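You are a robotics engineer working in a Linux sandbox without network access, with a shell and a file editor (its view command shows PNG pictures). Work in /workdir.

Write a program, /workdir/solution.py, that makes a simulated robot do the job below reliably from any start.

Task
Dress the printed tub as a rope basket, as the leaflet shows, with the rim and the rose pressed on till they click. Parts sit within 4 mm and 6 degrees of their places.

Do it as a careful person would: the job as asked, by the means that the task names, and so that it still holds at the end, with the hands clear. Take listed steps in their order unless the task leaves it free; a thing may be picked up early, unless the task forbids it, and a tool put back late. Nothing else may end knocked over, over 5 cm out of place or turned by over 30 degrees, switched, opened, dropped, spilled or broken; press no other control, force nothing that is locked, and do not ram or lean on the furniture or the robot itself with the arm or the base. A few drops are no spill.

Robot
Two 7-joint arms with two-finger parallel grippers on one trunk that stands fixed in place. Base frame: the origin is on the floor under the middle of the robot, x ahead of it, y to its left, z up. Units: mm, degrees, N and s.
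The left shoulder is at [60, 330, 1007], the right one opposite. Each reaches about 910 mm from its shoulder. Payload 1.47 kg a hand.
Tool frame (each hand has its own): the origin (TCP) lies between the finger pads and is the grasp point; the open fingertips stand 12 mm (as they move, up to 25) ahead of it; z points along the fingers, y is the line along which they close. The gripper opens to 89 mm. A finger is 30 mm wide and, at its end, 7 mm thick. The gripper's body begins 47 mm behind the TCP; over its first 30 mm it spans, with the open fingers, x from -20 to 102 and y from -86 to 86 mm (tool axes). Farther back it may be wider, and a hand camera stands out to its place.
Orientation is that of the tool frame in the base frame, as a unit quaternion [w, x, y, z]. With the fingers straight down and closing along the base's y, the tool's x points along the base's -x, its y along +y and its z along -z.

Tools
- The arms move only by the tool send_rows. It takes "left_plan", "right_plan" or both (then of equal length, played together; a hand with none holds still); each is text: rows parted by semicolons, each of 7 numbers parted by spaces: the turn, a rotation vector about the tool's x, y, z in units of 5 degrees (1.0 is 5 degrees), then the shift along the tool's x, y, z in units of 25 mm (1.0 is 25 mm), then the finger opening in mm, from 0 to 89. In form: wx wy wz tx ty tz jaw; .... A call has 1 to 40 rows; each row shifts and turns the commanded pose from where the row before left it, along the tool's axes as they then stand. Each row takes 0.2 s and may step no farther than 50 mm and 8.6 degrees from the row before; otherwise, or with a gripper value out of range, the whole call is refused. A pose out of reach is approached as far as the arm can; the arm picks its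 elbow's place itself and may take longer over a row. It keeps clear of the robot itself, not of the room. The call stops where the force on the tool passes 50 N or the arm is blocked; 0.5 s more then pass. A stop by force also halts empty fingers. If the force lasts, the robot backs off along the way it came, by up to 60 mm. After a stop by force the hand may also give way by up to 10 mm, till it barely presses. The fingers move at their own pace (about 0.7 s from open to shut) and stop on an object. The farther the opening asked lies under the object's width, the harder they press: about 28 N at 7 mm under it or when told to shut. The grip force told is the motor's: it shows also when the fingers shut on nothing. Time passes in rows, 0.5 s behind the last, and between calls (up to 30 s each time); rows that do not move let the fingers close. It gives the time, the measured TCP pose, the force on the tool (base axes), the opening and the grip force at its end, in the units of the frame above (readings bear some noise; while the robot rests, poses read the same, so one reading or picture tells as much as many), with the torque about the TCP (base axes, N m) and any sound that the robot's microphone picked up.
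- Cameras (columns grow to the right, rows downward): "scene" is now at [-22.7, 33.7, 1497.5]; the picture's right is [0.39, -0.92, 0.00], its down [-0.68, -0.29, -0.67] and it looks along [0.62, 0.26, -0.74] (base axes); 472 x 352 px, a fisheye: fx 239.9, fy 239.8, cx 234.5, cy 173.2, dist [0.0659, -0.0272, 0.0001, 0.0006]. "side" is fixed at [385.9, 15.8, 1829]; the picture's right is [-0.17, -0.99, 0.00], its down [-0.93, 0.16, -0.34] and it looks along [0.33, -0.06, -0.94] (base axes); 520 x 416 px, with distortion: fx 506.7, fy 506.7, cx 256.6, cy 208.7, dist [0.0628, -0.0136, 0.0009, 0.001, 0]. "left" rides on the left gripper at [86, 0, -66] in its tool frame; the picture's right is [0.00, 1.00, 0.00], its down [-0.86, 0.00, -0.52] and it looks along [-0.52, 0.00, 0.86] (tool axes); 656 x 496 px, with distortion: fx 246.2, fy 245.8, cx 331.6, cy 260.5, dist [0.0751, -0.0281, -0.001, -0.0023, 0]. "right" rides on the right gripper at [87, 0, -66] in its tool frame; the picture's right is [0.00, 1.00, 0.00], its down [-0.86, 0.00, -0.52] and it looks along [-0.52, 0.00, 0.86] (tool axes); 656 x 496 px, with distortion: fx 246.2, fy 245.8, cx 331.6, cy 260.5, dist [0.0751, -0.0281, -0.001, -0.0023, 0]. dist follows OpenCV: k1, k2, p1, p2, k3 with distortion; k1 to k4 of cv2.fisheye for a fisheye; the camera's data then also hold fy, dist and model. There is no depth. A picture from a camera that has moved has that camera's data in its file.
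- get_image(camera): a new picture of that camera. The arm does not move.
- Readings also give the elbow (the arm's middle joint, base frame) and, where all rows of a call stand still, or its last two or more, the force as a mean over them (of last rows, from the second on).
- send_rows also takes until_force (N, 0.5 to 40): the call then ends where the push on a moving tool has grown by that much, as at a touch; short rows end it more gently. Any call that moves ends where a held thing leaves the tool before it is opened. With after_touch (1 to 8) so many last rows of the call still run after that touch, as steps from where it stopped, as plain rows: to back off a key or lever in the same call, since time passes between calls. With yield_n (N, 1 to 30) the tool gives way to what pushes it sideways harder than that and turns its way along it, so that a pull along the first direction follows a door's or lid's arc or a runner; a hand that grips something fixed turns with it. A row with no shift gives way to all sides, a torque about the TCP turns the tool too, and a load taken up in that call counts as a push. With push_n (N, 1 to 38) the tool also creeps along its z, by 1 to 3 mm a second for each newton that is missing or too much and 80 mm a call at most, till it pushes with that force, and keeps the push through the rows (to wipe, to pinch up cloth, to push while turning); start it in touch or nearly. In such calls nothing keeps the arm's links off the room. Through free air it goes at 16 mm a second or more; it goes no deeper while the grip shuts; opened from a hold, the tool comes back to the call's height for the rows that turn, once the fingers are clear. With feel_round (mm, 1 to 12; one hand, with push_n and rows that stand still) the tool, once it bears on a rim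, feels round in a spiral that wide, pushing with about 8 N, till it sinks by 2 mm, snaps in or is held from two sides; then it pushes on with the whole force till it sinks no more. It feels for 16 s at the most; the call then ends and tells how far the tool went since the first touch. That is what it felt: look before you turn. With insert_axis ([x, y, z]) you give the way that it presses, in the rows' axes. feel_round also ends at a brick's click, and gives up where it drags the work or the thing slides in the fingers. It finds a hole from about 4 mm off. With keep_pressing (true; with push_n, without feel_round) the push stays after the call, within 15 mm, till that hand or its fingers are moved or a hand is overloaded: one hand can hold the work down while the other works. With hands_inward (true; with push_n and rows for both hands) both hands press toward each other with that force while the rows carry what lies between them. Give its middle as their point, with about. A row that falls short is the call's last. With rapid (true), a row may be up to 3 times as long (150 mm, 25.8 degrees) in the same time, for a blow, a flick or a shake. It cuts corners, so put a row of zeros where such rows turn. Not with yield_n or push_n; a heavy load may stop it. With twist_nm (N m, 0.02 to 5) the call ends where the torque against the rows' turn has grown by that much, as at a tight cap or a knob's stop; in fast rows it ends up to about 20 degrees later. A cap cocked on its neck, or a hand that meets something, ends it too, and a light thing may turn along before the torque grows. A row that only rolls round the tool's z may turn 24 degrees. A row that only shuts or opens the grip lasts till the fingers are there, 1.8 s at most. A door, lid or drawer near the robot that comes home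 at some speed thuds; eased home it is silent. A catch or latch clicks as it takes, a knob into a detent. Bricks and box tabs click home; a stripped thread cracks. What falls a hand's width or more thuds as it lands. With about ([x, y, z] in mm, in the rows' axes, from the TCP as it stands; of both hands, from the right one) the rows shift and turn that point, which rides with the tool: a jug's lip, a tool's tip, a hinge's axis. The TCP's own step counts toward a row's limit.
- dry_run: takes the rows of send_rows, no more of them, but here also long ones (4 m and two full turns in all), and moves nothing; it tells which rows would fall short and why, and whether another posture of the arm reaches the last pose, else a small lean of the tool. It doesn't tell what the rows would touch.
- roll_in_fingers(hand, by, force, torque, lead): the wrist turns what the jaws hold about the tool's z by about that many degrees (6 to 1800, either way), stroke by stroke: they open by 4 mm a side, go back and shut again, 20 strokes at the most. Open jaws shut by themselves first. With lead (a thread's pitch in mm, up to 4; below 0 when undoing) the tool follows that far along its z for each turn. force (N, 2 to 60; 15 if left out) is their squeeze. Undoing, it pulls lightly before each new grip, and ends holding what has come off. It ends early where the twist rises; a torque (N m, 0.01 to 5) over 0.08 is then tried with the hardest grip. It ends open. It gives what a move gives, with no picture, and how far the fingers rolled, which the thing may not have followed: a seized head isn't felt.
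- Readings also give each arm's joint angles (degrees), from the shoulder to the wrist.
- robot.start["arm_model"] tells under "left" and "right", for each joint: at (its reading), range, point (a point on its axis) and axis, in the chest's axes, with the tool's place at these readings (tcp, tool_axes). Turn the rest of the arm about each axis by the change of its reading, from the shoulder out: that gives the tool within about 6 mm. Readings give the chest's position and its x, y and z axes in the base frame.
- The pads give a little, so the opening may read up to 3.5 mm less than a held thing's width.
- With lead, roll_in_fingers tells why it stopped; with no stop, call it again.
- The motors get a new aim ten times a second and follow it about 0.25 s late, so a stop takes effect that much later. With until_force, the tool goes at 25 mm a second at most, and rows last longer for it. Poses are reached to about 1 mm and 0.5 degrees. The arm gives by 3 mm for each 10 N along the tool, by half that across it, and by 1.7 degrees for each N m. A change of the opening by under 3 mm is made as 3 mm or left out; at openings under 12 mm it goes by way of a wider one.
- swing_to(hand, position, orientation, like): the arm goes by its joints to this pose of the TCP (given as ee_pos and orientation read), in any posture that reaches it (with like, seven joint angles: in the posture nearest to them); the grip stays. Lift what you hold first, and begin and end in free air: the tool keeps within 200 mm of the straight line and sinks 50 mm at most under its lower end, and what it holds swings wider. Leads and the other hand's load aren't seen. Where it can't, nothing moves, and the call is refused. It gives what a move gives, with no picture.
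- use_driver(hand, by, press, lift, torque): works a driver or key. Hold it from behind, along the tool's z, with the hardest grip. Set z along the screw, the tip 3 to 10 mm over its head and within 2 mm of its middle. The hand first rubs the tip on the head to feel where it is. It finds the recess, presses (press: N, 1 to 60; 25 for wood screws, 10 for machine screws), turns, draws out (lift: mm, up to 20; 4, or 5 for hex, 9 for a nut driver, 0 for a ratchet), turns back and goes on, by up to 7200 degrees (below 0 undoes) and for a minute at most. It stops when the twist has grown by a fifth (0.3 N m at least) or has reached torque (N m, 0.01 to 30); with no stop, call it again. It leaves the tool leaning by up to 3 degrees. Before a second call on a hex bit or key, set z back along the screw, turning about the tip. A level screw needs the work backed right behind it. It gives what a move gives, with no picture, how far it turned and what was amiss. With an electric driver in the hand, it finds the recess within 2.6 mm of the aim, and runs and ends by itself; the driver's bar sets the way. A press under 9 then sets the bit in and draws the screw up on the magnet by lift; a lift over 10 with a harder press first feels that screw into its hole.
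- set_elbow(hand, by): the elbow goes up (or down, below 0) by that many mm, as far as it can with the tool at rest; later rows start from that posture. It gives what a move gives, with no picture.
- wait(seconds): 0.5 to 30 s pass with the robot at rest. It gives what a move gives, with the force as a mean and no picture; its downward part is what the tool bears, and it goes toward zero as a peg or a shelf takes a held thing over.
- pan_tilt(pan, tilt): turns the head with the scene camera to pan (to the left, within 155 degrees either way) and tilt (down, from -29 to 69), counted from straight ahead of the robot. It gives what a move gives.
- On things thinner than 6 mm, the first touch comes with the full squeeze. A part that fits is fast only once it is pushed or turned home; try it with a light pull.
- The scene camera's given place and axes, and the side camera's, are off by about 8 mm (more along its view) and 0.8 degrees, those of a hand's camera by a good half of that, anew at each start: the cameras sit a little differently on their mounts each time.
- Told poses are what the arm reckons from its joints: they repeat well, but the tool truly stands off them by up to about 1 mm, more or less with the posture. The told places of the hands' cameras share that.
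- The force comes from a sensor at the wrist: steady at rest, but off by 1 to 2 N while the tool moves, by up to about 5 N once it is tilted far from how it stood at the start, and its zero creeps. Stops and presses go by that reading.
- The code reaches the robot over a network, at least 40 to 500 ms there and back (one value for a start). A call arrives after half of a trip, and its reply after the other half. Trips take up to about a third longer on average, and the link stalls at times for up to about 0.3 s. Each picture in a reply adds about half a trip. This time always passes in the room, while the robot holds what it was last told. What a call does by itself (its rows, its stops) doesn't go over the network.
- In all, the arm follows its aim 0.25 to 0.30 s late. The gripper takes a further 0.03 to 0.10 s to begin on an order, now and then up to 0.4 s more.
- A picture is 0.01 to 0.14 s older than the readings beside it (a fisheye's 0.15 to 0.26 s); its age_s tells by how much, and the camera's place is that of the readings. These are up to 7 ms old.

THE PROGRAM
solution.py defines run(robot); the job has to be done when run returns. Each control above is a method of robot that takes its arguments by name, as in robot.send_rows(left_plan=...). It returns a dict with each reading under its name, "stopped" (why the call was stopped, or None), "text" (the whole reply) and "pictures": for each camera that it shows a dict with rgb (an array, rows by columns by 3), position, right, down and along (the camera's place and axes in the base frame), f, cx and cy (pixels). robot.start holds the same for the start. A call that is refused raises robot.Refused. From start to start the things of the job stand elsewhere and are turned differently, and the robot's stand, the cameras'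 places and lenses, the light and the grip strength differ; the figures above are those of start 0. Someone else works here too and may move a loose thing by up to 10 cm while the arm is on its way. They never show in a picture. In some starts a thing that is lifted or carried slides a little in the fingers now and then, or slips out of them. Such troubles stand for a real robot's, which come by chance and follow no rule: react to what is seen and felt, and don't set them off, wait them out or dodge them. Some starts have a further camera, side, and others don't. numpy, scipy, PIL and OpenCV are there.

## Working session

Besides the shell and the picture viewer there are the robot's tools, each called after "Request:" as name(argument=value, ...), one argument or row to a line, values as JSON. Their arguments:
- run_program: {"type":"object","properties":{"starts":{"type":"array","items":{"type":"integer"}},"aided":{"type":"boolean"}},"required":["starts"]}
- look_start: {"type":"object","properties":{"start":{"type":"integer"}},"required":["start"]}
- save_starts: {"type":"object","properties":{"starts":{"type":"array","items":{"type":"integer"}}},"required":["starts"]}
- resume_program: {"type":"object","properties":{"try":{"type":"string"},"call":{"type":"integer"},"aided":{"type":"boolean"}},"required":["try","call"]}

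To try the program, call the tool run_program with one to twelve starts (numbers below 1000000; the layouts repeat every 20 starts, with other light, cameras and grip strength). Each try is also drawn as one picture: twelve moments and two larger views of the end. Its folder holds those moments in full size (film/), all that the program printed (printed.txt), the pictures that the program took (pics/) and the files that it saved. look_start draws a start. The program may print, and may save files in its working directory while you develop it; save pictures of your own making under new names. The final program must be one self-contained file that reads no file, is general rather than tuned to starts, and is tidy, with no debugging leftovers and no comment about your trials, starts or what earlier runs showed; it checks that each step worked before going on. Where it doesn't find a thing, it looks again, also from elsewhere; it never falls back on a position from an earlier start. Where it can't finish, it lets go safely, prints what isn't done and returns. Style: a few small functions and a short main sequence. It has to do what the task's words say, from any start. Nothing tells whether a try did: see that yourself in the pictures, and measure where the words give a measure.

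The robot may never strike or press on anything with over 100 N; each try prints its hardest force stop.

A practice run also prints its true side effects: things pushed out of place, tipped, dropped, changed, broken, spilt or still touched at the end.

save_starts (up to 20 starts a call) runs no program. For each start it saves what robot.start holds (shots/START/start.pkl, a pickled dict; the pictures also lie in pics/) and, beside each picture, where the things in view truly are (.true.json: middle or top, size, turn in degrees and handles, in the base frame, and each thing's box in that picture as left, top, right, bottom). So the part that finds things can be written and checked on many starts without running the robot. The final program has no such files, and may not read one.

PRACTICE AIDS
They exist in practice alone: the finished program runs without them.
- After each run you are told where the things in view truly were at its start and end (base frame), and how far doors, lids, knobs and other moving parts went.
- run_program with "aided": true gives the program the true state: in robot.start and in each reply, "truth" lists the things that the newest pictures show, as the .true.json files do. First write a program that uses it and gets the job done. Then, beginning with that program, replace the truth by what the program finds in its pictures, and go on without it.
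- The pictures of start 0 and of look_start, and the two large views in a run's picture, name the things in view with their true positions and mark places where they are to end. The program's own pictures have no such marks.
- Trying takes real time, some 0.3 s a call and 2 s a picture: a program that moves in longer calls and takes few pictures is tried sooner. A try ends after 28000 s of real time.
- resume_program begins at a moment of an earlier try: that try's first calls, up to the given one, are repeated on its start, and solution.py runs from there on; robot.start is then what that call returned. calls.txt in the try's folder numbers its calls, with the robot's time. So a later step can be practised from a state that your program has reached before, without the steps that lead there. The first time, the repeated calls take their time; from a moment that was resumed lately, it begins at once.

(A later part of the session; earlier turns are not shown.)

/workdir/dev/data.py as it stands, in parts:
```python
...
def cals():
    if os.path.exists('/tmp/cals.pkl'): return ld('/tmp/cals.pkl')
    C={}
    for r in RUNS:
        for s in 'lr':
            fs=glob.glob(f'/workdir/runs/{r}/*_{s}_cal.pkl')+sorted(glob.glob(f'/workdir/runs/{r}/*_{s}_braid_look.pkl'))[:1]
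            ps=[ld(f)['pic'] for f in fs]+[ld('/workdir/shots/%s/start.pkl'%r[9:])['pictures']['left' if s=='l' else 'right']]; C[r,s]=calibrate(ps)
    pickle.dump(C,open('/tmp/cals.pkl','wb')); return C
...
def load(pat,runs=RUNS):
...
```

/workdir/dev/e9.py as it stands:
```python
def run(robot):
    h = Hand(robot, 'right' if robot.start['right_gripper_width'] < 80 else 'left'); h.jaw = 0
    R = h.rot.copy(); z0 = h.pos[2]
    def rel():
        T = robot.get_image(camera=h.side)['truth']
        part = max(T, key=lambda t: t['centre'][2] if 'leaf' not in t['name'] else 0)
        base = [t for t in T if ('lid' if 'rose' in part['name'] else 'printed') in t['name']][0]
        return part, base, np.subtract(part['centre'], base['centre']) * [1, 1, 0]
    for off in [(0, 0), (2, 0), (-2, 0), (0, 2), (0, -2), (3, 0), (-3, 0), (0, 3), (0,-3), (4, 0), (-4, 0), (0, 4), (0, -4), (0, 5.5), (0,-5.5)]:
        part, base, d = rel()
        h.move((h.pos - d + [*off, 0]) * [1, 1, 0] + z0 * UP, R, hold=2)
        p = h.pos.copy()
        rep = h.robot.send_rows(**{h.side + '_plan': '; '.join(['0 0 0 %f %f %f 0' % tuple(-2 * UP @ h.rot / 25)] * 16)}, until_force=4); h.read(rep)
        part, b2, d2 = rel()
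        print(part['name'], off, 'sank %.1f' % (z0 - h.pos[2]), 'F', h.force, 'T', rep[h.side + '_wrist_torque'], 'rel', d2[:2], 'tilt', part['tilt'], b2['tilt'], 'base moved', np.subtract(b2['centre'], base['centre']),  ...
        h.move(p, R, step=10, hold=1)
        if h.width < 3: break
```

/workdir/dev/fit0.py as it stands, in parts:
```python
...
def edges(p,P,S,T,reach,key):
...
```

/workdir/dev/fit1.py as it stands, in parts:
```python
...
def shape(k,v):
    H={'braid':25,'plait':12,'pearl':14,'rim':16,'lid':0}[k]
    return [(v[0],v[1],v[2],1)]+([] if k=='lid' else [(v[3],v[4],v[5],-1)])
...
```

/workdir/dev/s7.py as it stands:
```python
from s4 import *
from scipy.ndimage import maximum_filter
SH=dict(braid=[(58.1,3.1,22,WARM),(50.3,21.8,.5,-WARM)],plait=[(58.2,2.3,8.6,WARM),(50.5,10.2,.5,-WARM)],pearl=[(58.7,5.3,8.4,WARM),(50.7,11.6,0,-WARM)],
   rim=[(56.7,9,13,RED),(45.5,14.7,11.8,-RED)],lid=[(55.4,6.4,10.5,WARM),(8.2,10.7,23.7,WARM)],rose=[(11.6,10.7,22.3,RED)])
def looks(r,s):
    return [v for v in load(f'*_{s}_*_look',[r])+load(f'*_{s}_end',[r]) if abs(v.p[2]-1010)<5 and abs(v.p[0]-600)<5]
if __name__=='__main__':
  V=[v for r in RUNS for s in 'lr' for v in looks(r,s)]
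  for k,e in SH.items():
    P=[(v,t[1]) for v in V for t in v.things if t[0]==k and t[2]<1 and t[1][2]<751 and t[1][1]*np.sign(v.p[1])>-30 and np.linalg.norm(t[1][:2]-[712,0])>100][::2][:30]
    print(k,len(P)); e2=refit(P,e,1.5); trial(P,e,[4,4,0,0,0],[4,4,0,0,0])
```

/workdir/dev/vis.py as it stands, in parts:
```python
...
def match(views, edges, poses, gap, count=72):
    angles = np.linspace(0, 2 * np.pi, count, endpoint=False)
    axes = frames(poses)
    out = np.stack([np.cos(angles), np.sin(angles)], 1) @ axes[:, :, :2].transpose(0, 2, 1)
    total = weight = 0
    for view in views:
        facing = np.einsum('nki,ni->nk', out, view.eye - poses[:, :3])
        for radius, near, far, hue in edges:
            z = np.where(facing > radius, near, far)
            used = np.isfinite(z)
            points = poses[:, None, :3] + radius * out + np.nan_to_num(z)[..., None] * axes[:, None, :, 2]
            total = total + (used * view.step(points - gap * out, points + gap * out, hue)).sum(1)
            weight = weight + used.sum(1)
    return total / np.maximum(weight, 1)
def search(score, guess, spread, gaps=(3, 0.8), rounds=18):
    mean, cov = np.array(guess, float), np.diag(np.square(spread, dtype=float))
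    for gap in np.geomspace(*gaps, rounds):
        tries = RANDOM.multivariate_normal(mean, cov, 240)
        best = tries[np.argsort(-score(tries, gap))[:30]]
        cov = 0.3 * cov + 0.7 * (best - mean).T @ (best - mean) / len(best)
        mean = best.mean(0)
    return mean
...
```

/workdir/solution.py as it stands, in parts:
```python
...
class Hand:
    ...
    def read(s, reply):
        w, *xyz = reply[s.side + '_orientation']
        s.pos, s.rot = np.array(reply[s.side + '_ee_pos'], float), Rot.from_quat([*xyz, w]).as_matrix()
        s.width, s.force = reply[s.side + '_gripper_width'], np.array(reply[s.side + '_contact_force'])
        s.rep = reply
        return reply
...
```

```bash
cd /workdir/dev; cat > s11.py <<'E'
from s9 import *
for f in sorted(glob.glob('/workdir/shots/*/start.pkl'))[:14]:
    s=ld(f); o=[]
    for h in ('left','right'):
        p=s['pictures'][h]; q=s[h+'_orientation']; R=Rot.from_quat([*q[1:],q[0]]).as_matrix()
        A=np.array([p[k] for k in('right','down','along')])@R
        o+=[((p['position']-np.array(s[h+'_ee_pos']))@R-MOUNT).round(1),Rot.from_matrix(MOUNT_AXES.T@A).as_rotvec(degrees=True).round(2),round(p['f'],1)]
    print(f.split('/')[-2],*o)
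TUB=[(44.3,N,135.3,DARK),(45.6,N,134.1,ANY),(49.6,113,N,-DARK)]
for r in RUNS:
  for s in 'lr':
    V=load(f'*_{s}_cal',[r])+looks(r,s)[:2]+load(f'*_{s}_*_close',[r])
    J=[(v,SH[k],np.r_[c,0,0]) for v in V for k,c,t in v.things if k in SH and k!='rose' and t<1 and c[2]<751 and np.linalg.norm(c[:2]-v.p[:2])<(280 if v.p[2]>900 else 80)]
    def score(E,gap):
        tot=0
        for v,e,p in J:
            w=np.radians(E[:,3:])@v.R.T; P=np.tile(p,(len(E),1))
            P[:,:3]+=np.cross(w,p[:3]-v.eye)-E[:,:3]@v.R.T; P[:,3:]+=np.degrees(w[:,:2])
            tot=tot+match([v],e,P,gap*(1.5 if v.p[2]>900 else 1),36)
        return tot/len(J)
    x=search(score,np.zeros(6),[1,1,1,.4,.4,.4],(2,.8),14)
    print(r,s,len(J),'finger',C[r,s][2].round(1),'rest',x.round(2),score(np.array([0*x,x]),1).round(2))
E
time python3 s11.py
```

```text
0 [ 0.3 -0.2  1.1] [-0.01  0.02  0.07] 246.2 [-0.2  0.8 -0.8] [-0.04  0.09  0.03] 246.2
1 [0.1 0.3 1. ] [-0.07  0.01  0.01] 246.2 [-0.2  0.4 -1.1] [-0.07  0.    0.03] 246.2
10 [ 0.1 -0.1  0.8] [-0.02 -0.02  0.02] 246.2 [ 0.1 -0.6 -1.1] [-0.01  0.03  0.1 ] 246.2
1005 [-0.1 -0.3  1.9] [-0.02  0.1   0.11] 246.2 [ 1.   0.7 -1.2] [-0.05  0.1   0.03] 246.2
103 [0.3 0.2 0.5] [-0.   -0.03  0.02] 246.2 [-0.6 -0.1 -1.3] [-0.   -0.07  0.  ] 246.2
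11 [-0.2 -0.2  0.5] [0.07 0.05 0.06] 246.2 [ 0.8 -0.4 -1. ] [0.12 0.04 0.03] 246.2
12 [0.1 0.2 0.7] [ 0.03 -0.07 -0.01] 246.2 [-0.6  0.5 -1.4] [ 0.08  0.03 -0.01] 246.2
13 [-0.   0.3  0.7] [ 0.07 -0.02 -0.03] 246.2 [ 0.5  0.5 -0.9] [ 0.08 -0.06  0.09] 246.2
14 [0.3 0.2 0.5] [-0.02 -0.03  0.11] 246.2 [-0.5 -0.4 -0.7] [ 0.06 -0.03  0.07] 246.2
15 [0.2 0.  0.8] [-0.03  0.    0.01] 246.2 [-0.6 -0.5 -1.1] [-0.01 -0.02  0.04] 246.2
16 [ 0.  -0.4  0.9] [0.03 0.09 0.03] 246.2 [ 0.7 -0.3 -0.8] [0.1  0.07 0.04] 246.2
17 [-0.1  0.   0.8] [0.01 0.06 0.06] 246.2 [ 0.9 -0.3 -0.9] [ 0.02 -0.    0.15] 246.2
18 [0.1 0.  0.5] [ 0.02 -0.08  0.04] 246.2 [ 0.5  0.6 -0.9] [ 0.06 -0.07 -0.01] 246.2
19 [-0.   0.3  0.8] [ 0.11  0.03 -0.01] 246.2 [-0.   0.7 -1.5] [ 0.08 -0.01  0.1 ] 246.2
014_start3 l 15 finger [-3.4  2.1 -0.   0.   0.2  0.1] rest [ 1.08  1.43  0.59 -0.41  0.44 -0.35] [0.48 0.55]
014_start3 r 15 finger [ 2.8 -0.5 -9.2 -0.2 -0.3 -0.1] rest [-0.18 -1.21 -0.52  0.28 -0.14  0.25] [0.45 0.47]
015_start0 l 15 finger [-1.   1.4  7.2  0.4 -0.1  0.1] rest [ 0.68  2.14 -1.07 -0.48 -0.4  -0.23] [0.36 0.49]
015_start0 r 45 finger [-2.   1.4 -5.4 -0.1 -0.1  0.2] rest [-2.02  2.83 -1.56 -0.53 -0.62 -0.32] [0.3  0.33]
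015_start1 l 15 finger [ 2.9  0.3 -0.5 -0.4 -0.2  0.1] rest [ 1.35  1.47 -0.67 -0.12  0.43  0.17] [0.35 0.44]
015_start1 r 15 finger [-2.3 -2.   0.9 -0.1  0.1 -0.2] rest [-0.83 -0.35 -1.17  0.1  -0.53  0.14] [0.31 0.37]
015_start4 l 27 finger [-5.3 -0.7  2.2 -0.2  0.4  0.4] rest [ 0.71 -1.18 -2.18  0.13 -0.05  0.07] [0.26 0.27]
015_start4 r 14 finger [-1.2  3.   5.2  0.3 -0.1  0. ] rest [-0.31  0.2  -0.25 -0.05 -0.01  0.02] [0.42 0.43]
015_start5 l 16 finger [-3.9  0.8 13.5  0.5  0.2 -0. ] rest [ 0.36  1.67  0.72 -0.31  0.45 -0.3 ] [0.4  0.47]
015_start5 r 16 finger [-5.4 -0.9  8.7  0.2  0.1 -0.2] rest [ 1.05 -0.71  0.66  0.35  0.28 -0.11] [0.39 0.41]
015_start6 l 15 finger [-3.3 -1.4  9.  -0.1 -0.1  0.2] rest [ 1.39 -0.29  2.08  0.02  0.66  0.08] [0.46 0.53]
015_start6 r 16 finger [-4.3 -1.5  4.5 -0.  -0.  -0.3] rest [-0.6  -0.59 -1.23  0.17 -0.27 -0.01] [0.5  0.51]
015_start7 l 15 finger [-2.3 -0.9  0.8  0.   0.2 -0.1] rest [ 0.97 -1.41  1.67  0.31  0.45  0.51] [0.38 0.46]
015_start7 r 18 finger [ 3.4 -0.3 -1.1 -0.1 -0.2  0. ] rest [ 0.8  -1.38 -0.14  0.47  0.17  0.48] [0.36 0.44]
real	0m9.071s
user	0m8.985s
sys	0m0.195s
```

```bash
mkdir -p /workdir/dev2; cd /workdir/dev2; cat > core.py <<'E'
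"""Dresses the printed tub as a rope basket, guided by the two hand cameras.

Lengths are in mm and angles in degrees. A pose of a round thing is (x, y, z, tilt about x,
tilt about y) of the middle of its underside.
"""
from collections import namedtuple

import cv2
import numpy as np
from scipy.ndimage import maximum_filter
from scipy.spatial.transform import Rotation

ORDER = ['braid', 'braid', 'plait', 'pearl', 'plait', 'braid', 'rim', 'lid', 'rose']
HOOPS = ORDER[:6]
UP, FLAT = np.array([0., 0, 1]), np.array([1., 1, 0])
RANDOM = np.random.default_rng(0)

# An outline is a list of circles: radius, height on the side toward the camera, height on the
# far side (NONE where it is hidden), and how the colour inside differs from that outside.
WARM, RED, GREEN, DARK = np.array([[7, 0, -7], [2, -2, 0], [-2, 3, -1], [-1.5, -1.5, -1.5]])
ANY, NONE = None, np.nan
BARE_TUB = [(44.3, NONE, 135.3, DARK), (45.6, NONE, 134.1, ANY), (49.6, 113, NONE, -GREEN - DARK / 2)]
TUB_WITH_RIM = [(57, 132, 134, RED), (46.3, 138, 133, -RED)]
TUB_WITH_LID = [(8.4, 143, 155, WARM), (54.8, 138, NONE, -RED), (56.4, 135, NONE, RED)]
TUB_WITH_ROSE = [(11.6, 166.7, 178.3, RED)]
HELD_ROSE = [(9.6, 8.6, NONE, RED), (11.5, -0.3, NONE, DARK)]
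TUB_FOOT, TUB_TOP, PRINT_TOP = 8, 165, 112

# The fingers take a part `pinch` from its axis, their tips `grip` over its underside, where it is
# `width` thick. It meets the tub `meets` over the board and then sinks freely by `sinks`.
Part = namedtuple('Part', 'height radius pinch grip width meets sinks outline')
PARTS = {
    'braid': Part(25, 59, 54, 15, 9, 135, 15, [(58.1, 3.1, 22, WARM), (50.2, 21.7, 0.6, -WARM)]),
    'plait': Part(12, 59, 54, 5, 9, 135, 5, [(58.2, 2.3, 8.6, WARM), (50.5, 10.2, 0.5, -WARM)]),
    'pearl': Part(14, 59, 54, 6, 9, 135, 6, [(58.7, 5.3, 8.4, WARM), (50.7, 11.6, 0, -WARM)]),
    'rim': Part(16, 58, 51, 6, 13, 135, 4, [(56.7, 9, 13, RED), (45.5, 14.7, 11.8, -RED)]),
    'lid': Part(32, 56, 0, 18, 18, 138, 7, [(55.4, 6.4, 10.5, WARM), (8.2, 10.7, 23.7, WARM)]),
    'rose': Part(27, 16, 0, 6, 31, 163, 6.3, [(11.6, 10.7, 22.3, RED)]),
}
Found = namedtuple('Found', 'score kind pose')

# The hand, in its tool frame.
FINGERTIP = np.array([0, 0, 24.4])
MOUNT = np.array([86.3, 0, -65.7])
MOUNT_AXES = np.array([[0, 1, 0], [-0.8561, 0, -0.5169], [-0.5169, 0, 0.8561]])
BODY = np.mgrid[-20:110:4j, -86:86:5j, -47:-140:3j].reshape(3, -1).T
LOOKOUTS = [(600, 300), (690, 270), (540, 170), (620, 430)]
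HOVER, CARRY = 22, 45


class Mishap(Exception):
    """A step did not work out and has to be tried again."""


def turn(axis, degrees):
    return Rotation.from_euler(axis, degrees, degrees=True).as_matrix()


def attitude(heading, lean=0, roll=0):
    """Fingers down, their tips leaning toward the heading, rolled about their own axis."""
    return turn('z', heading) @ turn('y', 180 - lean) @ turn('z', roll)


def azimuth(vector):
    return np.degrees(np.arctan2(vector[1], vector[0]))


def wrap(degrees):
    return (degrees + 180) % 360 - 180


def apart(a, b):
    """Distance as seen from above."""
    return np.linalg.norm(a[..., :2] - b[..., :2], axis=-1)


def frames(poses):
    return Rotation.from_rotvec(poses[..., 3:5] @ np.eye(2, 3), degrees=True).as_matrix()


def spokes(count):
    angles = np.linspace(0, 2 * np.pi, count, endpoint=False)
    return np.stack([np.cos(angles), np.sin(angles), 0 * angles], 1)


# ---------------------------------------------------------------- seeing

class View:
    """A picture in log colours, with the place and axes of its camera."""

    def __init__(self, picture, eye, axes):
        self.picture, self.eye, self.axes = picture, eye, axes
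        self.log = np.log(cv2.GaussianBlur(picture['rgb'].astype(np.float32), (0, 0), 0.7) + 8)

    def pixels(self, points):
        lens, k = self.picture, [float(v) for v in self.picture['dist']]
        x, y, z = np.moveaxis(((points - self.eye) @ self.axes.T).astype(np.float32), -1, 0)
        x, y = x / np.maximum(z, 1), y / np.maximum(z, 1)
        r2 = np.minimum(x * x + y * y, 3)
        scale = 1 + r2 * (k[0] + r2 * k[1]) + 2 * (k[2] * y + k[3] * x)
        return (np.float32(lens['f'] * (x * scale + k[3] * r2) + lens['cx']),
                np.float32(lens['fy'] * (y * scale + k[2] * r2) + lens['cy']))

    def colour(self, points):
        return cv2.remap(self.log, *self.pixels(points), cv2.INTER_LINEAR, borderValue=[np.nan] * 3)

    def contrast(self, inner, outer, hue):
        """How clearly the inner points differ from the outer ones by this hue, from -1 to 1."""
        change = self.colour(inner) - self.colour(outer)
        amount = 3 * np.linalg.norm(change, axis=-1) if hue is ANY else change @ hue
        return np.nan_to_num(amount / (1 + abs(amount)))


def match(views, outline, poses, gap, count=72):
    """The mean contrast across each circle of the outline (rows) at each pose (columns)."""
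    axes = frames(poses)
    out = spokes(count) @ axes.transpose(0, 2, 1)
    scores = np.zeros((len(outline), len(poses)))
    for view in views:
        facing = np.einsum('nki,ni->nk', out, view.eye - poses[:, :3])
        for score, (radius, near, far, hue) in zip(scores, outline):
            z = np.where(facing > radius, near, far)
            used = np.isfinite(z)
            points = poses[:, None, :3] + radius * out + np.nan_to_num(z)[..., None] * axes[:, None, :, 2]
            score += (used * view.contrast(points - gap * out, points + gap * out, hue)).sum(1) / (used.sum(1) + 1)
    return scores / len(views)


def search(score, guess, spread, gaps=(3, 0.8), rounds=18):
    """Cross-entropy search for the best score, sampling ever closer to the edges."""
    mean, cov = np.array(guess, float), np.diag(np.square(spread, dtype=float))
    for gap in np.geomspace(*gaps, rounds):
        tries = RANDOM.multivariate_normal(mean, cov, 200)
        best = tries[np.argsort(-score(tries, gap))[:25]]
        cov = 0.3 * cov + 0.7 * (best - mean).T @ (best - mean) / len(best)
        mean = best.mean(0)
    return mean


def fit(views, outline, guess, spread):
    """The best pose near the guess and its score, in which no circle may be missing."""
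    guess, scale = np.r_[guess, 0, 0][:5], np.maximum(spread, 0.1)

    def score(poses, gap):
        return match(views, outline, poses, gap).mean(0) - 0.002 * np.log1p(((poses - guess) / scale) ** 2).sum(1)

    pose = search(score, guess, spread)
    circles = match(views, outline, pose[None], 1.5)
    return pose, min(circles.mean(), 3 * circles.min())


def scan(views, outline, heights, count):
    """The likeliest level poses of an outline at these heights, anywhere before the robot."""
    poses = np.moveaxis(np.meshgrid(heights, np.r_[400:940:5.5], np.r_[-600:600:5.5], indexing='ij'), 0, -1)
    poses = poses @ np.eye(5)[[2, 0, 1]]
    scores = np.array([match(views, outline, layer.reshape(-1, 5), 3, 20).mean(0) for layer in poses])
    scores = scores.reshape(poses.shape[:3])
    scores[scores < maximum_filter(scores, 7)] = -1
    return list(poses.reshape(-1, 5)[np.argsort(-scores, None)[:count]])


def calibrate(pictures):
    """The camera's true place and axes on the hand, from the outline of the open fingers."""
    sides = [([15, 51.5, -1], [15, 51.5, 11], [0, 1, 0]), ([15, 52.5, -17], [15, 52.5, -6], [0, 1, 0]),
             ([15, 46.5, 11.7], [15, 50.5, 11.7], [0, 0, 1]), ([-12, 44.3, 11.9], [12, 44.3, 11.9], [0, -1, 0]),
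             ([-13.9, 44.3, -18], [-13.9, 44.3, 9], [0, -1, 0])]
    points = np.vstack([np.linspace(a, b, 8) * [1, s, 1] for a, b, _ in sides for s in (1, -1)])
    out = np.vstack([np.tile(normal, (8, 1)) * [1, s, 1] for _, _, normal in sides for s in (1, -1)])
    view = View(dict(pictures[0], rgb=np.max([p['rgb'] for p in pictures], 0)), MOUNT, MOUNT_AXES)

    def score(errors, gap):
        seen = points + np.cross(np.radians(errors[:, None, 3:]), points - MOUNT) - errors[:, None, :3]
        return view.contrast(seen - gap * out, seen + gap * out, DARK / 3).mean(1) - 0.006 * (errors[:, 3:] ** 2).sum(1)

    errors = np.array([search(score, np.zeros(6), [5, 4, 6, 0.3, 0.3, 0.3], (5, 0.6), 30) for _ in range(4)])
    error = errors[np.argmax(score(errors, 0.6))]
    twist = Rotation.from_rotvec(error[3:], degrees=True).as_matrix()
    return MOUNT + error[:3] @ twist, MOUNT_AXES @ twist


def beaded(view, pose):
    """Whether a hoop shows the rhythm of the 26 pearls."""
    light = view.colour((pose[:3] + (58 * spokes(240) + 7 * UP) @ frames(pose).T)[None])[0].mean(-1)
    rhythm = abs(np.fft.rfft(np.nan_to_num(light, nan=np.nan_to_num(light).mean())))
    return rhythm[25:28].max() > 4 * np.median(rhythm[16:36])


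def survey(views, kinds, tub, spread, guesses=()):
    """The loose parts of these kinds that the views show, the surest first."""
    found = []
    for view in views:
        for kind in dict.fromkeys(kinds):
            part = PARTS[kind]
            for guess in [*guesses, *scan([view], part.outline, [tub[2]], 4)]:
                pose, score = fit([view], part.outline, guess, spread)
                sure = score > {'rim': 0.35, 'rose': 0.45}.get(kind, 0.22)
                if sure and apart(pose, tub) > part.radius + 40 and (kind not in HOOPS or beaded(view, pose) == (kind == 'pearl')):
                    found.append(Found(score + (kind == 'rim'), kind, pose))
    found.sort(key=lambda f: -f.score)
    return [f for i, f in enumerate(found) if all(apart(f.pose, surer.pose) > 25 for surer in found[:i])]


def covered_height(views, tub):
    """How far up the tub its green and yellow print is hidden by hoops."""
    heights, printed = np.arange(TUB_FOOT, PRINT_TOP), 0
    for view in views:
        out = spokes(72) @ turn('z', azimuth(view.eye - tub)).T
        colours = view.colour(tub + 50 * out[np.r_[-7:8]] + heights[:, None, None] * UP)
        printed = printed + (colours @ [-1, 2, -1] > 0.35).mean(1) / len(views)
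    return min(heights[printed > 0.4], default=PRINT_TOP)


# ---------------------------------------------------------------- moving

class Hand:
    def __init__(self, robot, side):
        self.robot, self.side, self.sign, self.jaw = robot, side, 1 if side == 'left' else -1, 89
        self.shoulder = np.array([60., 330 * self.sign, 1007])
        self.mount = MOUNT, MOUNT_AXES
        self.read(robot.start)

    def read(self, reply):
        self.pos = np.array(reply[self.side + '_ee_pos'], float)
        self.rot = Rotation.from_quat(np.roll(reply[self.side + '_orientation'], -1)).as_matrix()
        self.width, self.push = reply[self.side + '_gripper_width'], reply[self.side + '_contact_force'][2]
        self.snapped = 'snap' in reply['text']

    def bearing(self, pos):
        return azimuth(pos - self.shoulder)

    def roll(self, pos, rot):
        """Roughly the angle of the last wrist joint."""
        return wrap(azimuth(rot[:, 1]) + 90 - self.bearing(pos))

    def reaches(self, pos, rot):
        x, y, z = pos - 247 * rot[:, 2] - self.shoulder
        return np.hypot(np.hypot(x, z) - 76, y) < 638 and abs(self.roll(pos, rot)) < 166

    def move(self, pos=None, rot=None, jaw=None, step=40, rest=1, touch=None):
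        """Goes straight to a pose, or till it touches with that force, turning the way the wrist allows."""
        pos, rot = self.pos if pos is None else pos, self.rot if rot is None else rot
        self.jaw = self.jaw if jaw is None else jaw
        spin = self.bearing(pos) + self.roll(pos, rot) - self.bearing(self.pos) - self.roll(self.pos, self.rot)
        tilt = Rotation.from_matrix(self.rot.T @ turn('z', -spin) @ rot)
        count = min(40 - rest, 1 + int(max(np.linalg.norm(pos - self.pos) / step, (abs(spin) + np.degrees(tilt.magnitude())) / 8)))
        path = [turn('z', spin * t) @ self.rot @ Rotation.from_rotvec(t * tilt.as_rotvec()).as_matrix()
                for t in np.linspace(0, 1, count + 1)]
        rows = [[*Rotation.from_matrix(a.T @ b).as_rotvec(degrees=True) / 5, *(pos - self.pos) @ a / count / 25]
                for a, b in zip(path, path[1:])] + [[0] * 6] * rest
        plan = '; '.join(' '.join('%.4f' % value for value in [*row, self.jaw]) for row in rows)
        self.read(self.robot.send_rows(**{self.side + '_plan': plan}, **({'until_force': touch} if touch else {})))
        if self.jaw == 0 and self.width < 3:
            raise Mishap('the fingers are empty')
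        if not touch and np.linalg.norm(pos - self.pos) > 8:
            raise Mishap('the %s hand fell short' % self.side)

    def go_to_lookout(self, number=0, swing=False):
        x, y = LOOKOUTS[number % len(LOOKOUTS)]
        pos, rot = np.array([x, y * self.sign, 1010.]), turn('x', -15 * self.sign) @ attitude(0, 20, 180)
        if swing:
            quaternion = np.roll(Rotation.from_matrix(rot).as_quat(), 1)
            self.read(self.robot.swing_to(hand=self.side, position=pos.tolist(), orientation=quaternion.tolist(),
                                          like=[0, 0, 0, 110, 0, 50, 0]))
        self.move(pos, rot, 89, rest=2)

    def picture(self):
        return self.robot.get_image(camera=self.side)['pictures'][self.side]

    def look(self):
        eye, axes = self.mount
        return View(self.picture(), self.pos + self.rot @ eye, axes @ self.rot.T)

    def wake(self):
        """Goes to the lookout and calibrates the camera on the way."""
        pictures = [self.robot.start['pictures'][self.side]]
        for number in (1, 0):
            self.go_to_lookout(number, swing=number == 1)
            pictures.append(self.picture())
        self.mount = calibrate(pictures)

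    def withdraw(self, board):
        """Lets go, rises clear of everything and returns to the lookout."""
        if self.jaw == 0:
            self.move(jaw=self.width + 15, rest=2)
        try:
            self.move(self.pos + max(15, board + 215 - self.pos[2]) * UP, step=25, rest=0)
            self.go_to_lookout()
        except Mishap:
            self.go_to_lookout(swing=True)

    def press(self):
        """Presses straight down till something snaps or resists, then eases off. Tells whether it snapped."""
        start, sent = self.pos, np.zeros(3)
        for _ in range(14):
            aim = start * FLAT + (self.pos[2] - 4) * UP
            sent += aim - self.pos
            self.move(aim, step=2)
            if self.snapped or self.push > 36:
                break
        snapped = self.snapped
        self.move(self.pos - sent, step=6, touch=40)
        return snapped


def grasp(hand, part, heading):
    """How the hand holds a level part: the TCP from the middle of its underside, and the tool's axes."""
    rot = attitude(heading, 0, 90 * hand.sign) if part.pinch else attitude(heading, 16)
    return turn('z', heading) @ [-part.pinch, 0, part.grip] - rot @ FINGERTIP, rot


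def room(pos, rot, opening, tub, others):
    """The least clearance of the gripper from the tub and of the fingertips from other parts."""
    tips = pos + (FINGERTIP + [[x, y * (opening / 2 + 7), 0] for x in (-15, 0, 15) for y in (-1, 1)]) @ rot.T
    body = np.vstack([pos + BODY @ rot.T, tips])
    gaps = [*apart(body[body[:, 2] < tub[2] + TUB_TOP], tub) - 62]
    return min(gaps + [apart(tips, other.pose).min() - PARTS[other.kind].radius for other in others])


Plan = namedtuple('Plan', 'hand heading route')


def plan_route(hand, part, pose, heading, tub):
    """The tool's poses from the grasp, low over the board and up beside the tub, to over its top."""
    offset, rot = grasp(hand, part, heading)
    home = hand.bearing(tub) + (0 if part.pinch else 27 * hand.sign)
    top_offset, top_rot = grasp(hand, part, home)
    axes, lifted = frames(pose), pose[:3] + CARRY * UP
    beside = tub * FLAT + (pose[:3] - tub) * FLAT * min(1, 160 / apart(pose, tub))
    top = (tub[2] + part.meets + HOVER) * UP
    return [(pose[:3] + axes @ offset, axes @ rot), (lifted + axes @ offset, axes @ rot),
            (beside + lifted[2] * UP + offset, rot), (beside + top + offset, rot), (tub * FLAT + top + top_offset, top_rot)]


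def choose_grasp(hands, target, others, tub):
    """The hand and heading that reach the part with room to spare and turn it least."""
    part, options = PARTS[target.kind], []
    for hand in hands:
        home = hand.bearing(tub) + (0 if part.pinch else 27 * hand.sign)
        for change in range(-180, 180, 15):
            route = plan_route(hand, part, target.pose, home + change, tub)
            clearance = min(room(*route[0], part.width + 18, tub, others), room(*route[2], part.width, tub, []))
            if all(hand.reaches(*pose) for pose in route) and clearance > -10:
                cost = abs(change) + 20 * max(0, 6 - clearance) - hand.sign * (target.pose[1] - tub[1])
                options.append((cost, hand, home + change))
    if not options:
        raise Mishap('no hand can get at the ' + target.kind)
    return min(options, key=lambda option: option[0])[1:]


# ---------------------------------------------------------------- the job

class Job:
    def __init__(self, hands):
        self.hands, self.step, self.tub, self.boards, self.snapped = hands, 0, None, [], set()

    @property
    def kind(self):
        return ORDER[self.step]

    def look_round(self, attempt):
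        for hand in self.hands if attempt else ():
            hand.go_to_lookout(attempt)
        return [hand.look() for hand in self.hands]

    def find_board(self, views):
        """The height of the board, from the red rim that lies on it."""
        outline = PARTS['rim'].outline
        pose, score = max((fit([view], outline, guess, [6, 6, 12, 0, 0]) for view in views
                           for guess in scan([view], outline, np.r_[640:860:25], 2)), key=lambda result: result[1])
        if score < 0.5:
            raise Mishap('the rim is not to be seen')
        self.tub = pose[2] * UP

    def find_tub(self, views, least=0.3):
        outline = {'lid': TUB_WITH_RIM, 'rose': TUB_WITH_LID}.get(self.kind, BARE_TUB)
        pose, score = fit(views, outline, self.tub, [4, 4, 0, 0, 0])
        if score < least:
            pose, score = max((fit(views, outline, guess, [4, 4, 0, 0, 0]) for guess in scan(views, outline, [self.tub[2]], 3)),
                              key=lambda result: result[1])
        if score < least:
            raise Mishap('the tub is not to be seen')
        self.tub = pose[:3]

    def in_place(self, views):
        """Whether the part of this step sits on the tub."""
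        if self.kind in HOOPS:
            due = min(PRINT_TOP, TUB_FOOT + sum(PARTS[kind].height for kind in HOOPS[:self.step + 1]))
            return covered_height(views, self.tub) > due - 6
        outline = {'rim': TUB_WITH_RIM, 'lid': TUB_WITH_LID, 'rose': TUB_WITH_ROSE}[self.kind]
        pose, score = fit(views, outline, self.tub, [3, 3, 1, 0, 0])
        return score > 0.4 and np.linalg.norm(pose[:3] - self.tub) < 7

    def approach(self, hand, target, heading):
        """Hovers over the part, looking again till it lies where it is expected. Gives the route."""
        part = PARTS[target.kind]
        pos, rot = plan_route(hand, part, target.pose, heading, self.tub)[0]
        hand.move(pos * FLAT + (self.tub[2] + 215) * UP, rot, part.width + 18, rest=0)
        pos, rot = plan_route(hand, part, target.pose, heading, self.tub)[1]
        hand.move(pos - part.grip * UP, rot, rest=2)
        spread = [5, 5, 2.5] + [3 * (target.kind != 'rose')] * 2
        seen = survey([hand.look()], ORDER[self.step:], self.tub, spread, [target.pose])
        pose = next((f.pose for f in seen if f.kind == target.kind and apart(f.pose, target.pose) < 15), None)
        if pose is None:
            raise Mishap('the %s is not where it was' % target.kind)
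        if np.hypot(*pose[3:]) < 3 and abs(pose[2] - self.tub[2]) < 5:
            self.boards.append(pose[2])
            self.tub[2] = np.median(self.boards)
            pose[3:] = 0
        return plan_route(hand, part, pose, heading, self.tub)

    def pick(self, hand, route):
        pos, rot = route[0]
        hand.move(pos - 25 * rot[:, 2], rot, step=15)
        hand.move(pos, rot, step=5, rest=2, touch=5)
        if np.linalg.norm(hand.pos - pos) > 3:
            raise Mishap('the fingers met something')
        hand.move(jaw=0, rest=3)
        if abs(hand.width - PARTS[self.kind].width) > 4:
            raise Mishap('the grasp is not right')

    def seat(self, hand, hover):
        """Centres the held part over the tub and lowers it, feeling whether it goes in."""
        part, (pos, rot) = PARTS[self.kind], hover
        held = rot.T @ (self.tub * FLAT + (self.tub[2] + part.meets + HOVER) * UP - pos)
        for probe in ([0, 0], [0, 0], [2.5, 0], [-2.5, 0], [0, 2.5], [0, -2.5]):
            hand.move(pos, rot, rest=2)
            view = hand.look()
            self.find_tub([view])
            under = hand.pos + hand.rot @ held
            if self.kind == 'rose':
                under = fit([view], HELD_ROSE, under, [1.5, 1.5, 0, 0, 0])[0][:3]
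            pos = hand.pos + (self.tub - under) * FLAT
            meets = pos + np.r_[probe, self.tub[2] + part.meets - under[2]]
            hand.move(meets + 8 * UP, rot, step=15)
            hand.move(meets - (part.sinks + 3) * UP, rot, step=2, touch=4)
            if meets[2] - hand.pos[2] > part.sinks - 2.7:
                if self.kind != 'rose':
                    return hand.move(hand.pos + 2.5 * UP)
                if hand.press():
                    return self.snapped.add('rose')
            hand.move(hand.pos * FLAT + pos[2] * UP, step=5)
        raise Mishap('the %s does not go on' % self.kind)

    def put_on(self, views):
        """Fetches the part of this step and sets it on the tub."""
        parts = survey(views, ORDER[self.step:], self.tub, [4, 4, 0, 0, 0])
        target = next((f for f in parts if f.kind == self.kind), None)
        if target is None:
            raise Mishap('no %s is to be seen' % self.kind)
        hand, heading = choose_grasp(self.hands, target, [f for f in parts if f is not target], self.tub)
        try:
            route = self.approach(hand, target, heading)
            self.pick(hand, route)
            try:
                for pose in route[1:]:
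                    hand.move(*pose, step=25, rest=0)
                self.seat(hand, route[-1])
            except Mishap:
                if hand.width > 3:
                    put_back(hand, route)
                raise
        finally:
            hand.withdraw(self.tub[2])

    def press_rim(self):
        """Presses the rim home with the tips of the open fingers, one on either side."""
        hand = self.hands[0 if self.tub[1] > -20 else 1]
        rot = attitude(-15 * hand.sign, 15, 180)
        try:
            hand.move(self.tub + [-12, 0, 216], rot, rest=2)
            pose, score = fit([hand.look()], TUB_WITH_RIM, self.tub, [4, 4, 0, 0, 0])
            if score < 0.5:
                raise Mishap('the rim is not where it was')
            top = pose[:3] + 138 * UP - rot @ [-15, 0, 12]
            hand.move(top + 9 * UP, rot, step=15)
            hand.move(top - 5 * UP, rot, step=2, touch=4)
            if not hand.press():
                raise Mishap('the rim does not snap')
            self.snapped.add('rim')
        finally:
            hand.withdraw(self.tub[2])

    def do_step(self):
        """Works at this step till it is seen to be done. Tells whether it was."""
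        lookout = 0
        for _ in range(10):
            try:
                views = self.look_round(lookout)
                if self.tub is None:
                    self.find_board(views)
                self.find_tub(views)
                if not self.in_place(views):
                    self.put_on(views)
                elif self.kind == 'rim' and 'rim' not in self.snapped:
                    self.press_rim()
                else:
                    return True
                lookout = 0
            except Mishap as mishap:
                print('Trying again:', mishap)
                lookout += 1
        return False


def put_back(hand, route):
    """Carries a held part back along its route and lowers it till it touches."""
    for pos, rot in route[:0:-1]:
        hand.move(pos, rot, step=25)
    hand.move(route[0][0] - 2 * UP, route[0][1], step=3, touch=4)


def run(robot):
    hands = [Hand(robot, 'left'), Hand(robot, 'right')]
    for hand in hands:
        hand.wake()
    job = Job(hands)
    for job.step in range(len(ORDER)):
        if not job.do_step():
            print('Not done:', ', '.join(ORDER[job.step:]))
            return
    print('The basket is dressed.')
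E
cat > dbg.py <<'E'


# ======== development harness
import pickle, time as _time
np.set_printoptions(precision=1, suppress=True, linewidth=170)
NM={'braid hoop':'braid','plait hoop':'plait','pearl hoop':'pearl','satin rim':'rim','coiled tub lid':'lid','rose knob':'rose','printed tub':'tub'}
HT=dict(braid=25,plait=12,pearl=14,rim=16,lid=32,rose=27,tub=135)
G=dict(t=0,truth=[],job=None,n=0,log=open('log.txt','w'))
def P(*a):
    print('%.0f'%G['t'],*a,file=G['log']); G['log'].flush()
def things(T): return [(NM[t['name']],np.array([*t['centre'][:2],(t['foot_top_z'][0]+t['foot_top_z'][1]-HT[NM[t['name']]])/2]),t['tilt']) for t in T or [] if t['name'] in NM]
def versus(kind,pose):
    c=[t for t in G['truth'] if t[0]==kind]
    if not c: return '?'
    t=min(c,key=lambda t:np.linalg.norm(t[1]-pose[:3])); return 'err %s tilt %s'%(pose[:3]-t[1],t[2])
_read=Hand.read
def read(s,r):
    _read(s,r); G['t']=r['time']; s.rep=r
    ex=[l[:150] for l in r['text'].split('\n') if l and not l.startswith(('time','left_','right_','chest','head','left joints','right joints','truth'))]
    if ex and r['time']>0: P('    ',s.side,s.pos,'F %.1f'%s.push,'w',s.width,ex)
Hand.read=read
def picture(s):
    r=s.robot.get_image(camera=s.side); G['truth']=things(r.get('truth'))+[t for t in G['truth'] if s.side=='right' and s.pos[2]>1000]; G['n']+=1
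    j=G['job']
    pickle.dump(dict(pic=r['pictures'][s.side],truth=r.get('truth'),pose=(s.pos,s.rot),side=s.side,width=s.width,mount=s.mount,tub=None if j is None or j.tub is None else j.tub.copy(),step=j and j.step),
        open('%03d_%s_%s.pkl'%(G['n'],s.side[0],j.kind if j else 'cal'),'wb'))
    return r['pictures'][s.side]
Hand.picture=picture
def wrapf(owner,name,after):
    f=globals()[name] if owner is None else getattr(owner,name)
    def g(*a,**k):
        try: r=f(*a,**k)
        except Mishap as m: P('  ',name,'MISHAP',m); raise
        after(r,*a,**k); return r
    if owner is None: globals()[name]=g
    else: setattr(owner,name,g)
_init=Job.__init__
def init(s,*a): _init(s,*a); G['job']=s
Job.__init__=init
_fit=fit
def fit(v,o,g,s):
    r=_fit(v,o,g,s); G['last']=r
    if o is HELD_ROSE: P('   held rose',r[0][:3]-g[:3],'%.2f'%r[1],versus('rose',r[0]))
    return r
wrapf(None,'survey',lambda r,v,k,*a:P('   survey #%d'%G['n'],' | '.join('%s %s %.2f%s'%(f.kind,f.pose if f.kind==k[0] else f.pose[:2].round(),f.score,' '+versus(f.kind,f.pose) if f.kind==k[0] and len(v)==1 else '') for f in r)))
wrapf(None,'covered_height',lambda r,*a:P('   covered',r))
wrapf(None,'choose_grasp',lambda r,*a:P('   grasp',r[0].side,round(r[1])))
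wrapf(Job,'find_board',lambda r,s,*a:P('   board',s.tub))
wrapf(Job,'find_tub',lambda r,s,*a:P('   tub #%d'%G['n'],s.tub,'%.2f'%G['last'][1],versus('tub',s.tub)))
wrapf(Job,'in_place',lambda r,s,*a:P('== step',s.step,s.kind,'in place',r,'' if s.kind in HOOPS else '%s %.2f'%(G['last'][0][:3]-s.tub,G['last'][1])))
wrapf(Job,'pick',lambda r,s,h,route:P('   picked',h.width,h.pos-route[0][0]))
for n in ('approach','seat','put_on','press_rim'): wrapf(Job,n,lambda *a:None)
wrapf(Hand,'press',lambda r,s:P('   press',r,s.pos))
E
cat > mk.sh <<'E'
#!/bin/bash
cd /workdir/dev2; cat core.py dbg.py "$@" > ../solution.py
E
chmod +x mk.sh; ./mk.sh
cat > off.py <<'E'
import sys,glob,pickle,time
sys.path.insert(0,'/workdir/dev2')
from core import *
import core
np.set_printoptions(precision=1, suppress=True, linewidth=190)
NM={'braid hoop':'braid','plait hoop':'plait','pearl hoop':'pearl','satin rim':'rim','coiled tub lid':'lid','rose knob':'rose','printed tub':'tub'}
HT=dict(braid=25,plait=12,pearl=14,rim=16,lid=32,rose=27,tub=135)
ld=lambda f:pickle.load(open(f,'rb'))
OLD=['014_start3']+['015_start%d'%s for s in (0,1,4,5,6,7)]
CAL=ld('/tmp/cals.pkl')
def view(f):
    d=ld(f); p,R=d['pose']; e,A=d['mount'] if 'mount' in d else CAL[f.split('/')[-2],d['side'][0]][:2]
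    v=View(d['pic'],p+R@e,A@R.T); v.name=f.split('/')[-2]+'/'+f.split('/')[-1][:-4]; v.p,v.R,v.width,v.d=p,R,d['width'],d
    v.things=[(NM[t['name']],np.array([*t['centre'][:2],(t['foot_top_z'][0]+t['foot_top_z'][1]-HT[NM[t['name']]])/2]),t['tilt']) for t in d['truth'] or [] if t['name'] in NM]
    return v
def load(pat): return [view(f) for f in sorted(glob.glob('/workdir/runs/'+pat+'.pkl'))]
def draw(v,edges,pose,im=None,s=2,col=(255,0,255)):
    if im is None: im=cv2.resize((255*(v.picture['rgb']/255.)**.7).astype(np.uint8),None,fx=s,fy=s,interpolation=cv2.INTER_CUBIC)
    pose=np.r_[pose,0,0][:5]; A=frames(pose); out=spokes(72)@A.T
    for r,n,f,h in edges:
        z=np.where(out@(v.eye-pose[:3])>r,n,f); P=(pose[:3]+r*out+z[:,None]*A[:,2])[np.isfinite(z)]
        for u,w in zip(*v.pixels(P)): cv2.circle(im,(int(((u+.5)*s-.5)*16),int(((w+.5)*s-.5)*16)),16,col,-1,cv2.LINE_AA,4)
    return im
E
cat > t1.py <<'E'
from off import *
for r in ['014_start3','015_start1','015_start5','015_start7']:
    V=[v for v in load(r+'/*_look')+load(r+'/*_end') if abs(v.p[2]-1010)<5]
    j=Job(None); t=time.time(); j.find_board([V[0],V[1]]); print(r,j.tub,round(time.time()-t,1))
    for v in V:
        tub=[t for t in v.things if t[0]=='tub'][0][1]; on=[t for t in v.things if apart(t[1],tub)<10 and t[0]!='tub']
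        print('  ',v.name[-14:],'hoops top',8+sum(HT[t[0]] for t in on if t[0] in HOOPS),covered_height([v],tub),on and max(on,key=lambda t:t[1][2])[0],
          *['%s %.2f'%(p[:3]-tub,s) for p,s in [fit([v],o,tub,[3,3,0,0,0]) for o in (BARE_TUB,TUB_WITH_RIM,TUB_WITH_LID,TUB_WITH_ROSE)]])
    t=time.time(); print([(f.kind,round(f.score,2),f.pose[:2].round()) for f in survey(V[:1],ORDER,np.array([712,0,749.]),[4,4,0,0,0])],round(time.time()-t,1))
E
python3 t1.py
```

```text
014_start3 [  0.    0.  749.1] 2.8
   5_l_braid_look hoops top 8 19 [] [ 2.4 -2.9  0. ] 0.64 [-6.9 12.2  0. ] -0.01 [-22.9  -2.4   0. ] -0.05 [-14.9 -14.1   0. ] 0.04
   5_r_braid_look hoops top 33 32 braid [-0.5 -1.2  0. ] 0.62 [ 8.3 -1.4  0. ] 0.03 [1.4 3.1 0. ] -0.06 [ 2.6 -9.4  0. ] 0.22
   4_l_plait_look hoops top 58 58 braid [ 2.3 -1.9  0. ] 0.64 [-7.1 12.8  0. ] -0.02 [-4.4 -8.4  0. ] -0.05 [-2.3 36.2  0. ] 0.05
   7_r_pearl_look hoops top 70 70 plait [-0.2 -1.7  0. ] 0.62 [ 9.1 -0.4  0. ] 0.02 [-2.3  1.1  0. ] -0.06 [ 2.6 -7.7  0. ] 0.21
   6_l_braid_look hoops top 96 97 plait [ 2.5 -2.6  0. ] 0.63 [-7.6 12.   0. ] 0.02 [ 1.1 -8.8  0. ] -0.03 [-1.8 14.9  0. ] 0.01
   5_r_plait_look hoops top 84 83 pearl [ 0.2 -1.8  0. ] 0.61 [ 9.6 -1.   0. ] 0.03 [6.5 0.5 0. ] -0.10 [ 3.  -7.5  0. ] 0.23
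   892_r_lid_look hoops top 121 112 rim [ 3.9 15.8  0. ] 0.41 [0.3 1.7 0. ] 0.53 [ 0.6 -4.7  0. ] -0.04 [15.7 -2.6  0. ] 0.17
   235_l_rim_look hoops top 121 112 braid [ 3.1 -4.   0. ] -0.36 [-3.8  2.2  0. ] -0.05 [  1.5 -10.3   0. ] -0.03 [-9.3  4.5  0. ] 0.01
   75_r_rose_look hoops top 121 112 lid [-2.4 10.8  0. ] 0.18 [ 0.2 -9.7  0. ] 0.24 [-0.2 -2.9  0. ] 0.47 [-3.  -9.7  0. ] 0.04
   t3/03812_r_end hoops top 121 112 rose [0.7 6.3 0. ] 0.23 [ 0.  -9.9  0. ] 0.22 [-1.5 -3.7  0. ] 0.11 [-1.3 -0.6  0. ] 0.64
[('rim', np.float64(1.7), array([753., 339.])), ('rose', np.float64(0.58), array([591., -22.])), ('plait', np.float64(0.57), array([604., 338.])), ('braid', np.float64(0.5), array([754., 188.])), ('braid', np.float64(0.47), array([604., 188.])), ('lid', np.float64(0.45), array([ 605., -197.])), ('plait', np.float64(0.36), array([ 605., -349.]))] 2.1
015_start1 [  0.    0.  749.4] 2.6
   4_l_braid_look hoops top 8 13 [] [-0.9  4.5  0. ] 0.50 [-12.3  -4.5   0. ] -0.01 [-0.4  3.3  0. ] 0.00 [-5.4 -0.9  0. ] 0.02
   8_r_braid_look hoops top 33 32 braid [-1.9 -0.4  0. ] 0.58 [ -2.5 -13.8   0. ] -0.03 [0.  0.4 0. ] -0.03 [-7.3  8.8  0. ] 0.22
   6_l_plait_look hoops top 58 54 braid [-0.6  4.9  0. ] 0.45 [-12.1  -5.5   0. ] 0.01 [13.1  6.6  0. ] -0.03 [-7.9 -1.8  0. ] 0.03
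   1_r_pearl_look hoops top 70 69 plait [-1.4 -1.3  0. ] 0.58 [ -2.2 -14.4   0. ] -0.03 [ 3.1 -0.8  0. ] -0.05 [-14.6   9.    0. ] 0.25
   9_l_braid_look hoops top 96 92 plait [-1.4  3.5  0. ] 0.51 [ 9.  -8.7  0. ] 0.01 [0.6 1.3 0. ] -0.03 [-4.7 -5.7  0. ] 0.01
   1_r_plait_look hoops top 84 83 pearl [-1.8 -0.8  0. ] 0.59 [ -1.6 -14.4   0. ] -0.04 [-2.3  0.5  0. ] 0.01 [-3.2  9.   0. ] 0.22
   647_r_lid_look hoops top 121 112 rim [-1.3  3.7  0. ] 0.48 [-1.3 -0.7  0. ] 0.56 [-3.5 -6.2  0. ] 0.11 [10.  -5.7  0. ] 0.15
   943_l_rim_look hoops top 121 112 braid [-1.1  5.6  0. ] 0.01 [ 8.  -8.4  0. ] 0.01 [6.6 3.  0. ] -0.04 [-9.3 -5.2  0. ] 0.01
   90_r_rose_look hoops top 121 112 lid [0.2 4.4 0. ] 0.07 [ -2.  -10.9   0. ] 0.25 [-2.2 -2.8  0. ] 0.46 [  1.7 -12.5   0. ] 0.03
   t1/03227_r_end hoops top 121 112 rose [-0.2  4.5  0. ] 0.21 [ -1.9 -10.9   0. ] 0.23 [-3.1 -3.5  0. ] 0.32 [-3.1 -1.9  0. ] 0.69
[('rim', np.float64(1.68), array([753., 341.])), ('rose', np.float64(0.55), array([590., -14.])), ('plait', np.float64(0.4), array([604., 341.])), ('lid', np.float64(0.37), array([ 603., -180.])), ('braid', np.float64(0.34), array([753., 191.])), ('braid', np.float64(0.3), array([604., 192.]))] 2.3
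015_start5 [  0.    0.  750.6] 3.3
   9_l_braid_look hoops top 8 18 [] [ 3.6 -2.2  0. ] 0.59 [ 1.6 13.   0. ] -0.02 [-1.1 -1.4  0. ] -0.01 [-2.6  4.1  0. ] 0.01
   2_r_braid_look hoops top 33 36 braid [-0.8  1.6  0. ] 0.52 [ 4.7 13.4  0. ] 0.06 [-1.2  1.1  0. ] -0.03 [-15.8   3.5   0. ] 0.24
   4_l_plait_look hoops top 58 56 braid [ 1.9 -0.6  0. ] 0.58 [-6.5 14.3  0. ] -0.02 [-4.2 -0.2  0. ] -0.02 [10.5 -4.7  0. ] 0.05
   3_r_pearl_look hoops top 70 70 plait [0.5 0.7 0. ] 0.53 [-2.6 14.   0. ] 0.06 [-19.2   0.2   0. ] -0.03 [-15.5   4.2   0. ] 0.26
   1_l_braid_look hoops top 96 94 plait [ 2.2 -0.9  0. ] 0.58 [-0.2 13.8  0. ] -0.02 [-1.1 -1.5  0. ] -0.01 [  0.3 -24.3   0. ] 0.01
   7_r_plait_look hoops top 84 84 pearl [-0.8  0.3  0. ] 0.50 [ 5.2 12.1  0. ] 0.06 [-0.1 -0.3  0. ] -0.03 [-15.1   2.4   0. ] 0.23
   5_r_plait_look hoops top 84 84 pearl [-0.6  0.4  0. ] 0.51 [ 5.  13.4  0. ] 0.06 [ 4.3 -0.5  0. ] -0.04 [-15.3   3.    0. ] 0.25
   813_r_lid_look hoops top 121 112 rim [-0.2  7.   0. ] 0.45 [-0.3  1.9  0. ] 0.47 [-2.6 -3.8  0. ] 0.12 [ 7.  -3.4  0. ] 0.15
   105_l_rim_look hoops top 121 112 braid [ 3.3 -0.2  0. ] -0.02 [ 0.2 11.2  0. ] -0.00 [ 0.6 -1.8  0. ] -0.01 [-6.5 -5.5  0. ] 0.01
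   296_l_rim_look hoops top 121 112 braid [ 3.5 -2.1  0. ] -0.21 [-4.   7.5  0. ] -0.04 [-0.2 -3.1  0. ] -0.02 [-3.5 41.3  0. ] 0.04
   19_r_rose_look hoops top 121 112 lid [1.9 6.1 0. ] 0.15 [-1.9 -9.8  0. ] 0.24 [-1.5 -2.6  0. ] 0.41 [ -3.8 -36.    0. ] 0.06
   t5/03549_r_end hoops top 121 112 rose [1.8 6.9 0. ] 0.14 [-1.5 -9.   0. ] 0.22 [-1.4 -1.7  0. ] 0.31 [-0.8  0.7  0. ] 0.66
[('rim', np.float64(1.68), array([754., 340.])), ('rose', np.float64(0.59), array([592., -21.])), ('plait', np.float64(0.44), array([604., 339.])), ('braid', np.float64(0.38), array([756., 190.])), ('braid', np.float64(0.35), array([605., 189.])), ('lid', np.float64(0.32), array([ 607., -191.])), ('plait', np.float64(0.3), array([ 609., -344.])), ('pearl', np.float64(0.28), array([ 758., -344.]))] 3.3
015_start7 [  0.    0.  751.2] 3.6
   7_l_braid_look hoops top 8 13 [] [-1.   4.2  0. ] 0.49 [ 6.8 -6.6  0. ] 0.01 [-13.1   2.2   0. ] -0.03 [ 8.5 -7.3  0. ] 0.06
   1_r_braid_look hoops top 33 35 braid [1.9 3.3 0. ] 0.58 [  3.3 -12.8   0. ] -0.07 [-16.2   4.5   0. ] -0.03 [  5.6 -11.1   0. ] 0.22
   5_l_plait_look hoops top 58 55 braid [-2.   5.2  0. ] 0.44 [ 4.5 -5.   0. ] 0.01 [11.8  6.2  0. ] -0.01 [ 6.6 -7.9  0. ] 0.05
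   7_r_braid_look hoops top 33 36 braid [1.9 3.9 0. ] 0.57 [  3.3 -11.8   0. ] -0.06 [-8.7  6.   0. ] -0.02 [ 4.2 -9.5  0. ] 0.22
   0_r_pearl_look hoops top 70 70 plait [1.2 2.7 0. ] 0.58 [  3.2 -13.7   0. ] -0.01 [-3.7  5.6  0. ] -0.06 [ -6.2 -10.4   0. ] 0.23
   0_l_braid_look hoops top 96 94 plait [-2.  3.  0.] 0.49 [-3.  15.3  0. ] -0.02 [10.6  3.7  0. ] -0.01 [  2.6 -15.7   0. ] 0.01
   9_r_pearl_look hoops top 70 69 plait [1.2 1.7 0. ] 0.58 [  2.6 -14.    0. ] -0.01 [-12.2   3.4   0. ] -0.02 [ -3.6 -12.1   0. ] 0.23
   4_r_plait_look hoops top 84 84 pearl [1.7 1.4 0. ] 0.57 [ -0.3 -12.7   0. ] -0.03 [-3.7  3.3  0. ] -0.05 [ -2.3 -12.4   0. ] 0.22
   008_r_lid_look hoops top 121 112 rim [ 6.7 19.   0. ] 0.39 [2.5 2.7 0. ] 0.43 [ 1.6 -1.2  0. ] 0.08 [11.1  1.   0. ] 0.15
   302_l_rim_look hoops top 121 112 braid [-2.3  4.2  0. ] 0.12 [-4.  13.6  0. ] -0.00 [-1.4  0.3  0. ] -0.02 [-1.9 -7.5  0. ] 0.01
[('rim', np.float64(1.67), array([754., 342.])), ('rose', np.float64(0.56), array([589., -13.])), ('plait', np.float64(0.46), array([604., 342.])), ('lid', np.float64(0.42), array([ 602., -181.])), ('braid', np.float64(0.41), array([753., 191.])), ('braid', np.float64(0.38), array([603., 192.])), ('pearl', np.float64(0.34), array([ 749., -327.]))] 2.5
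```

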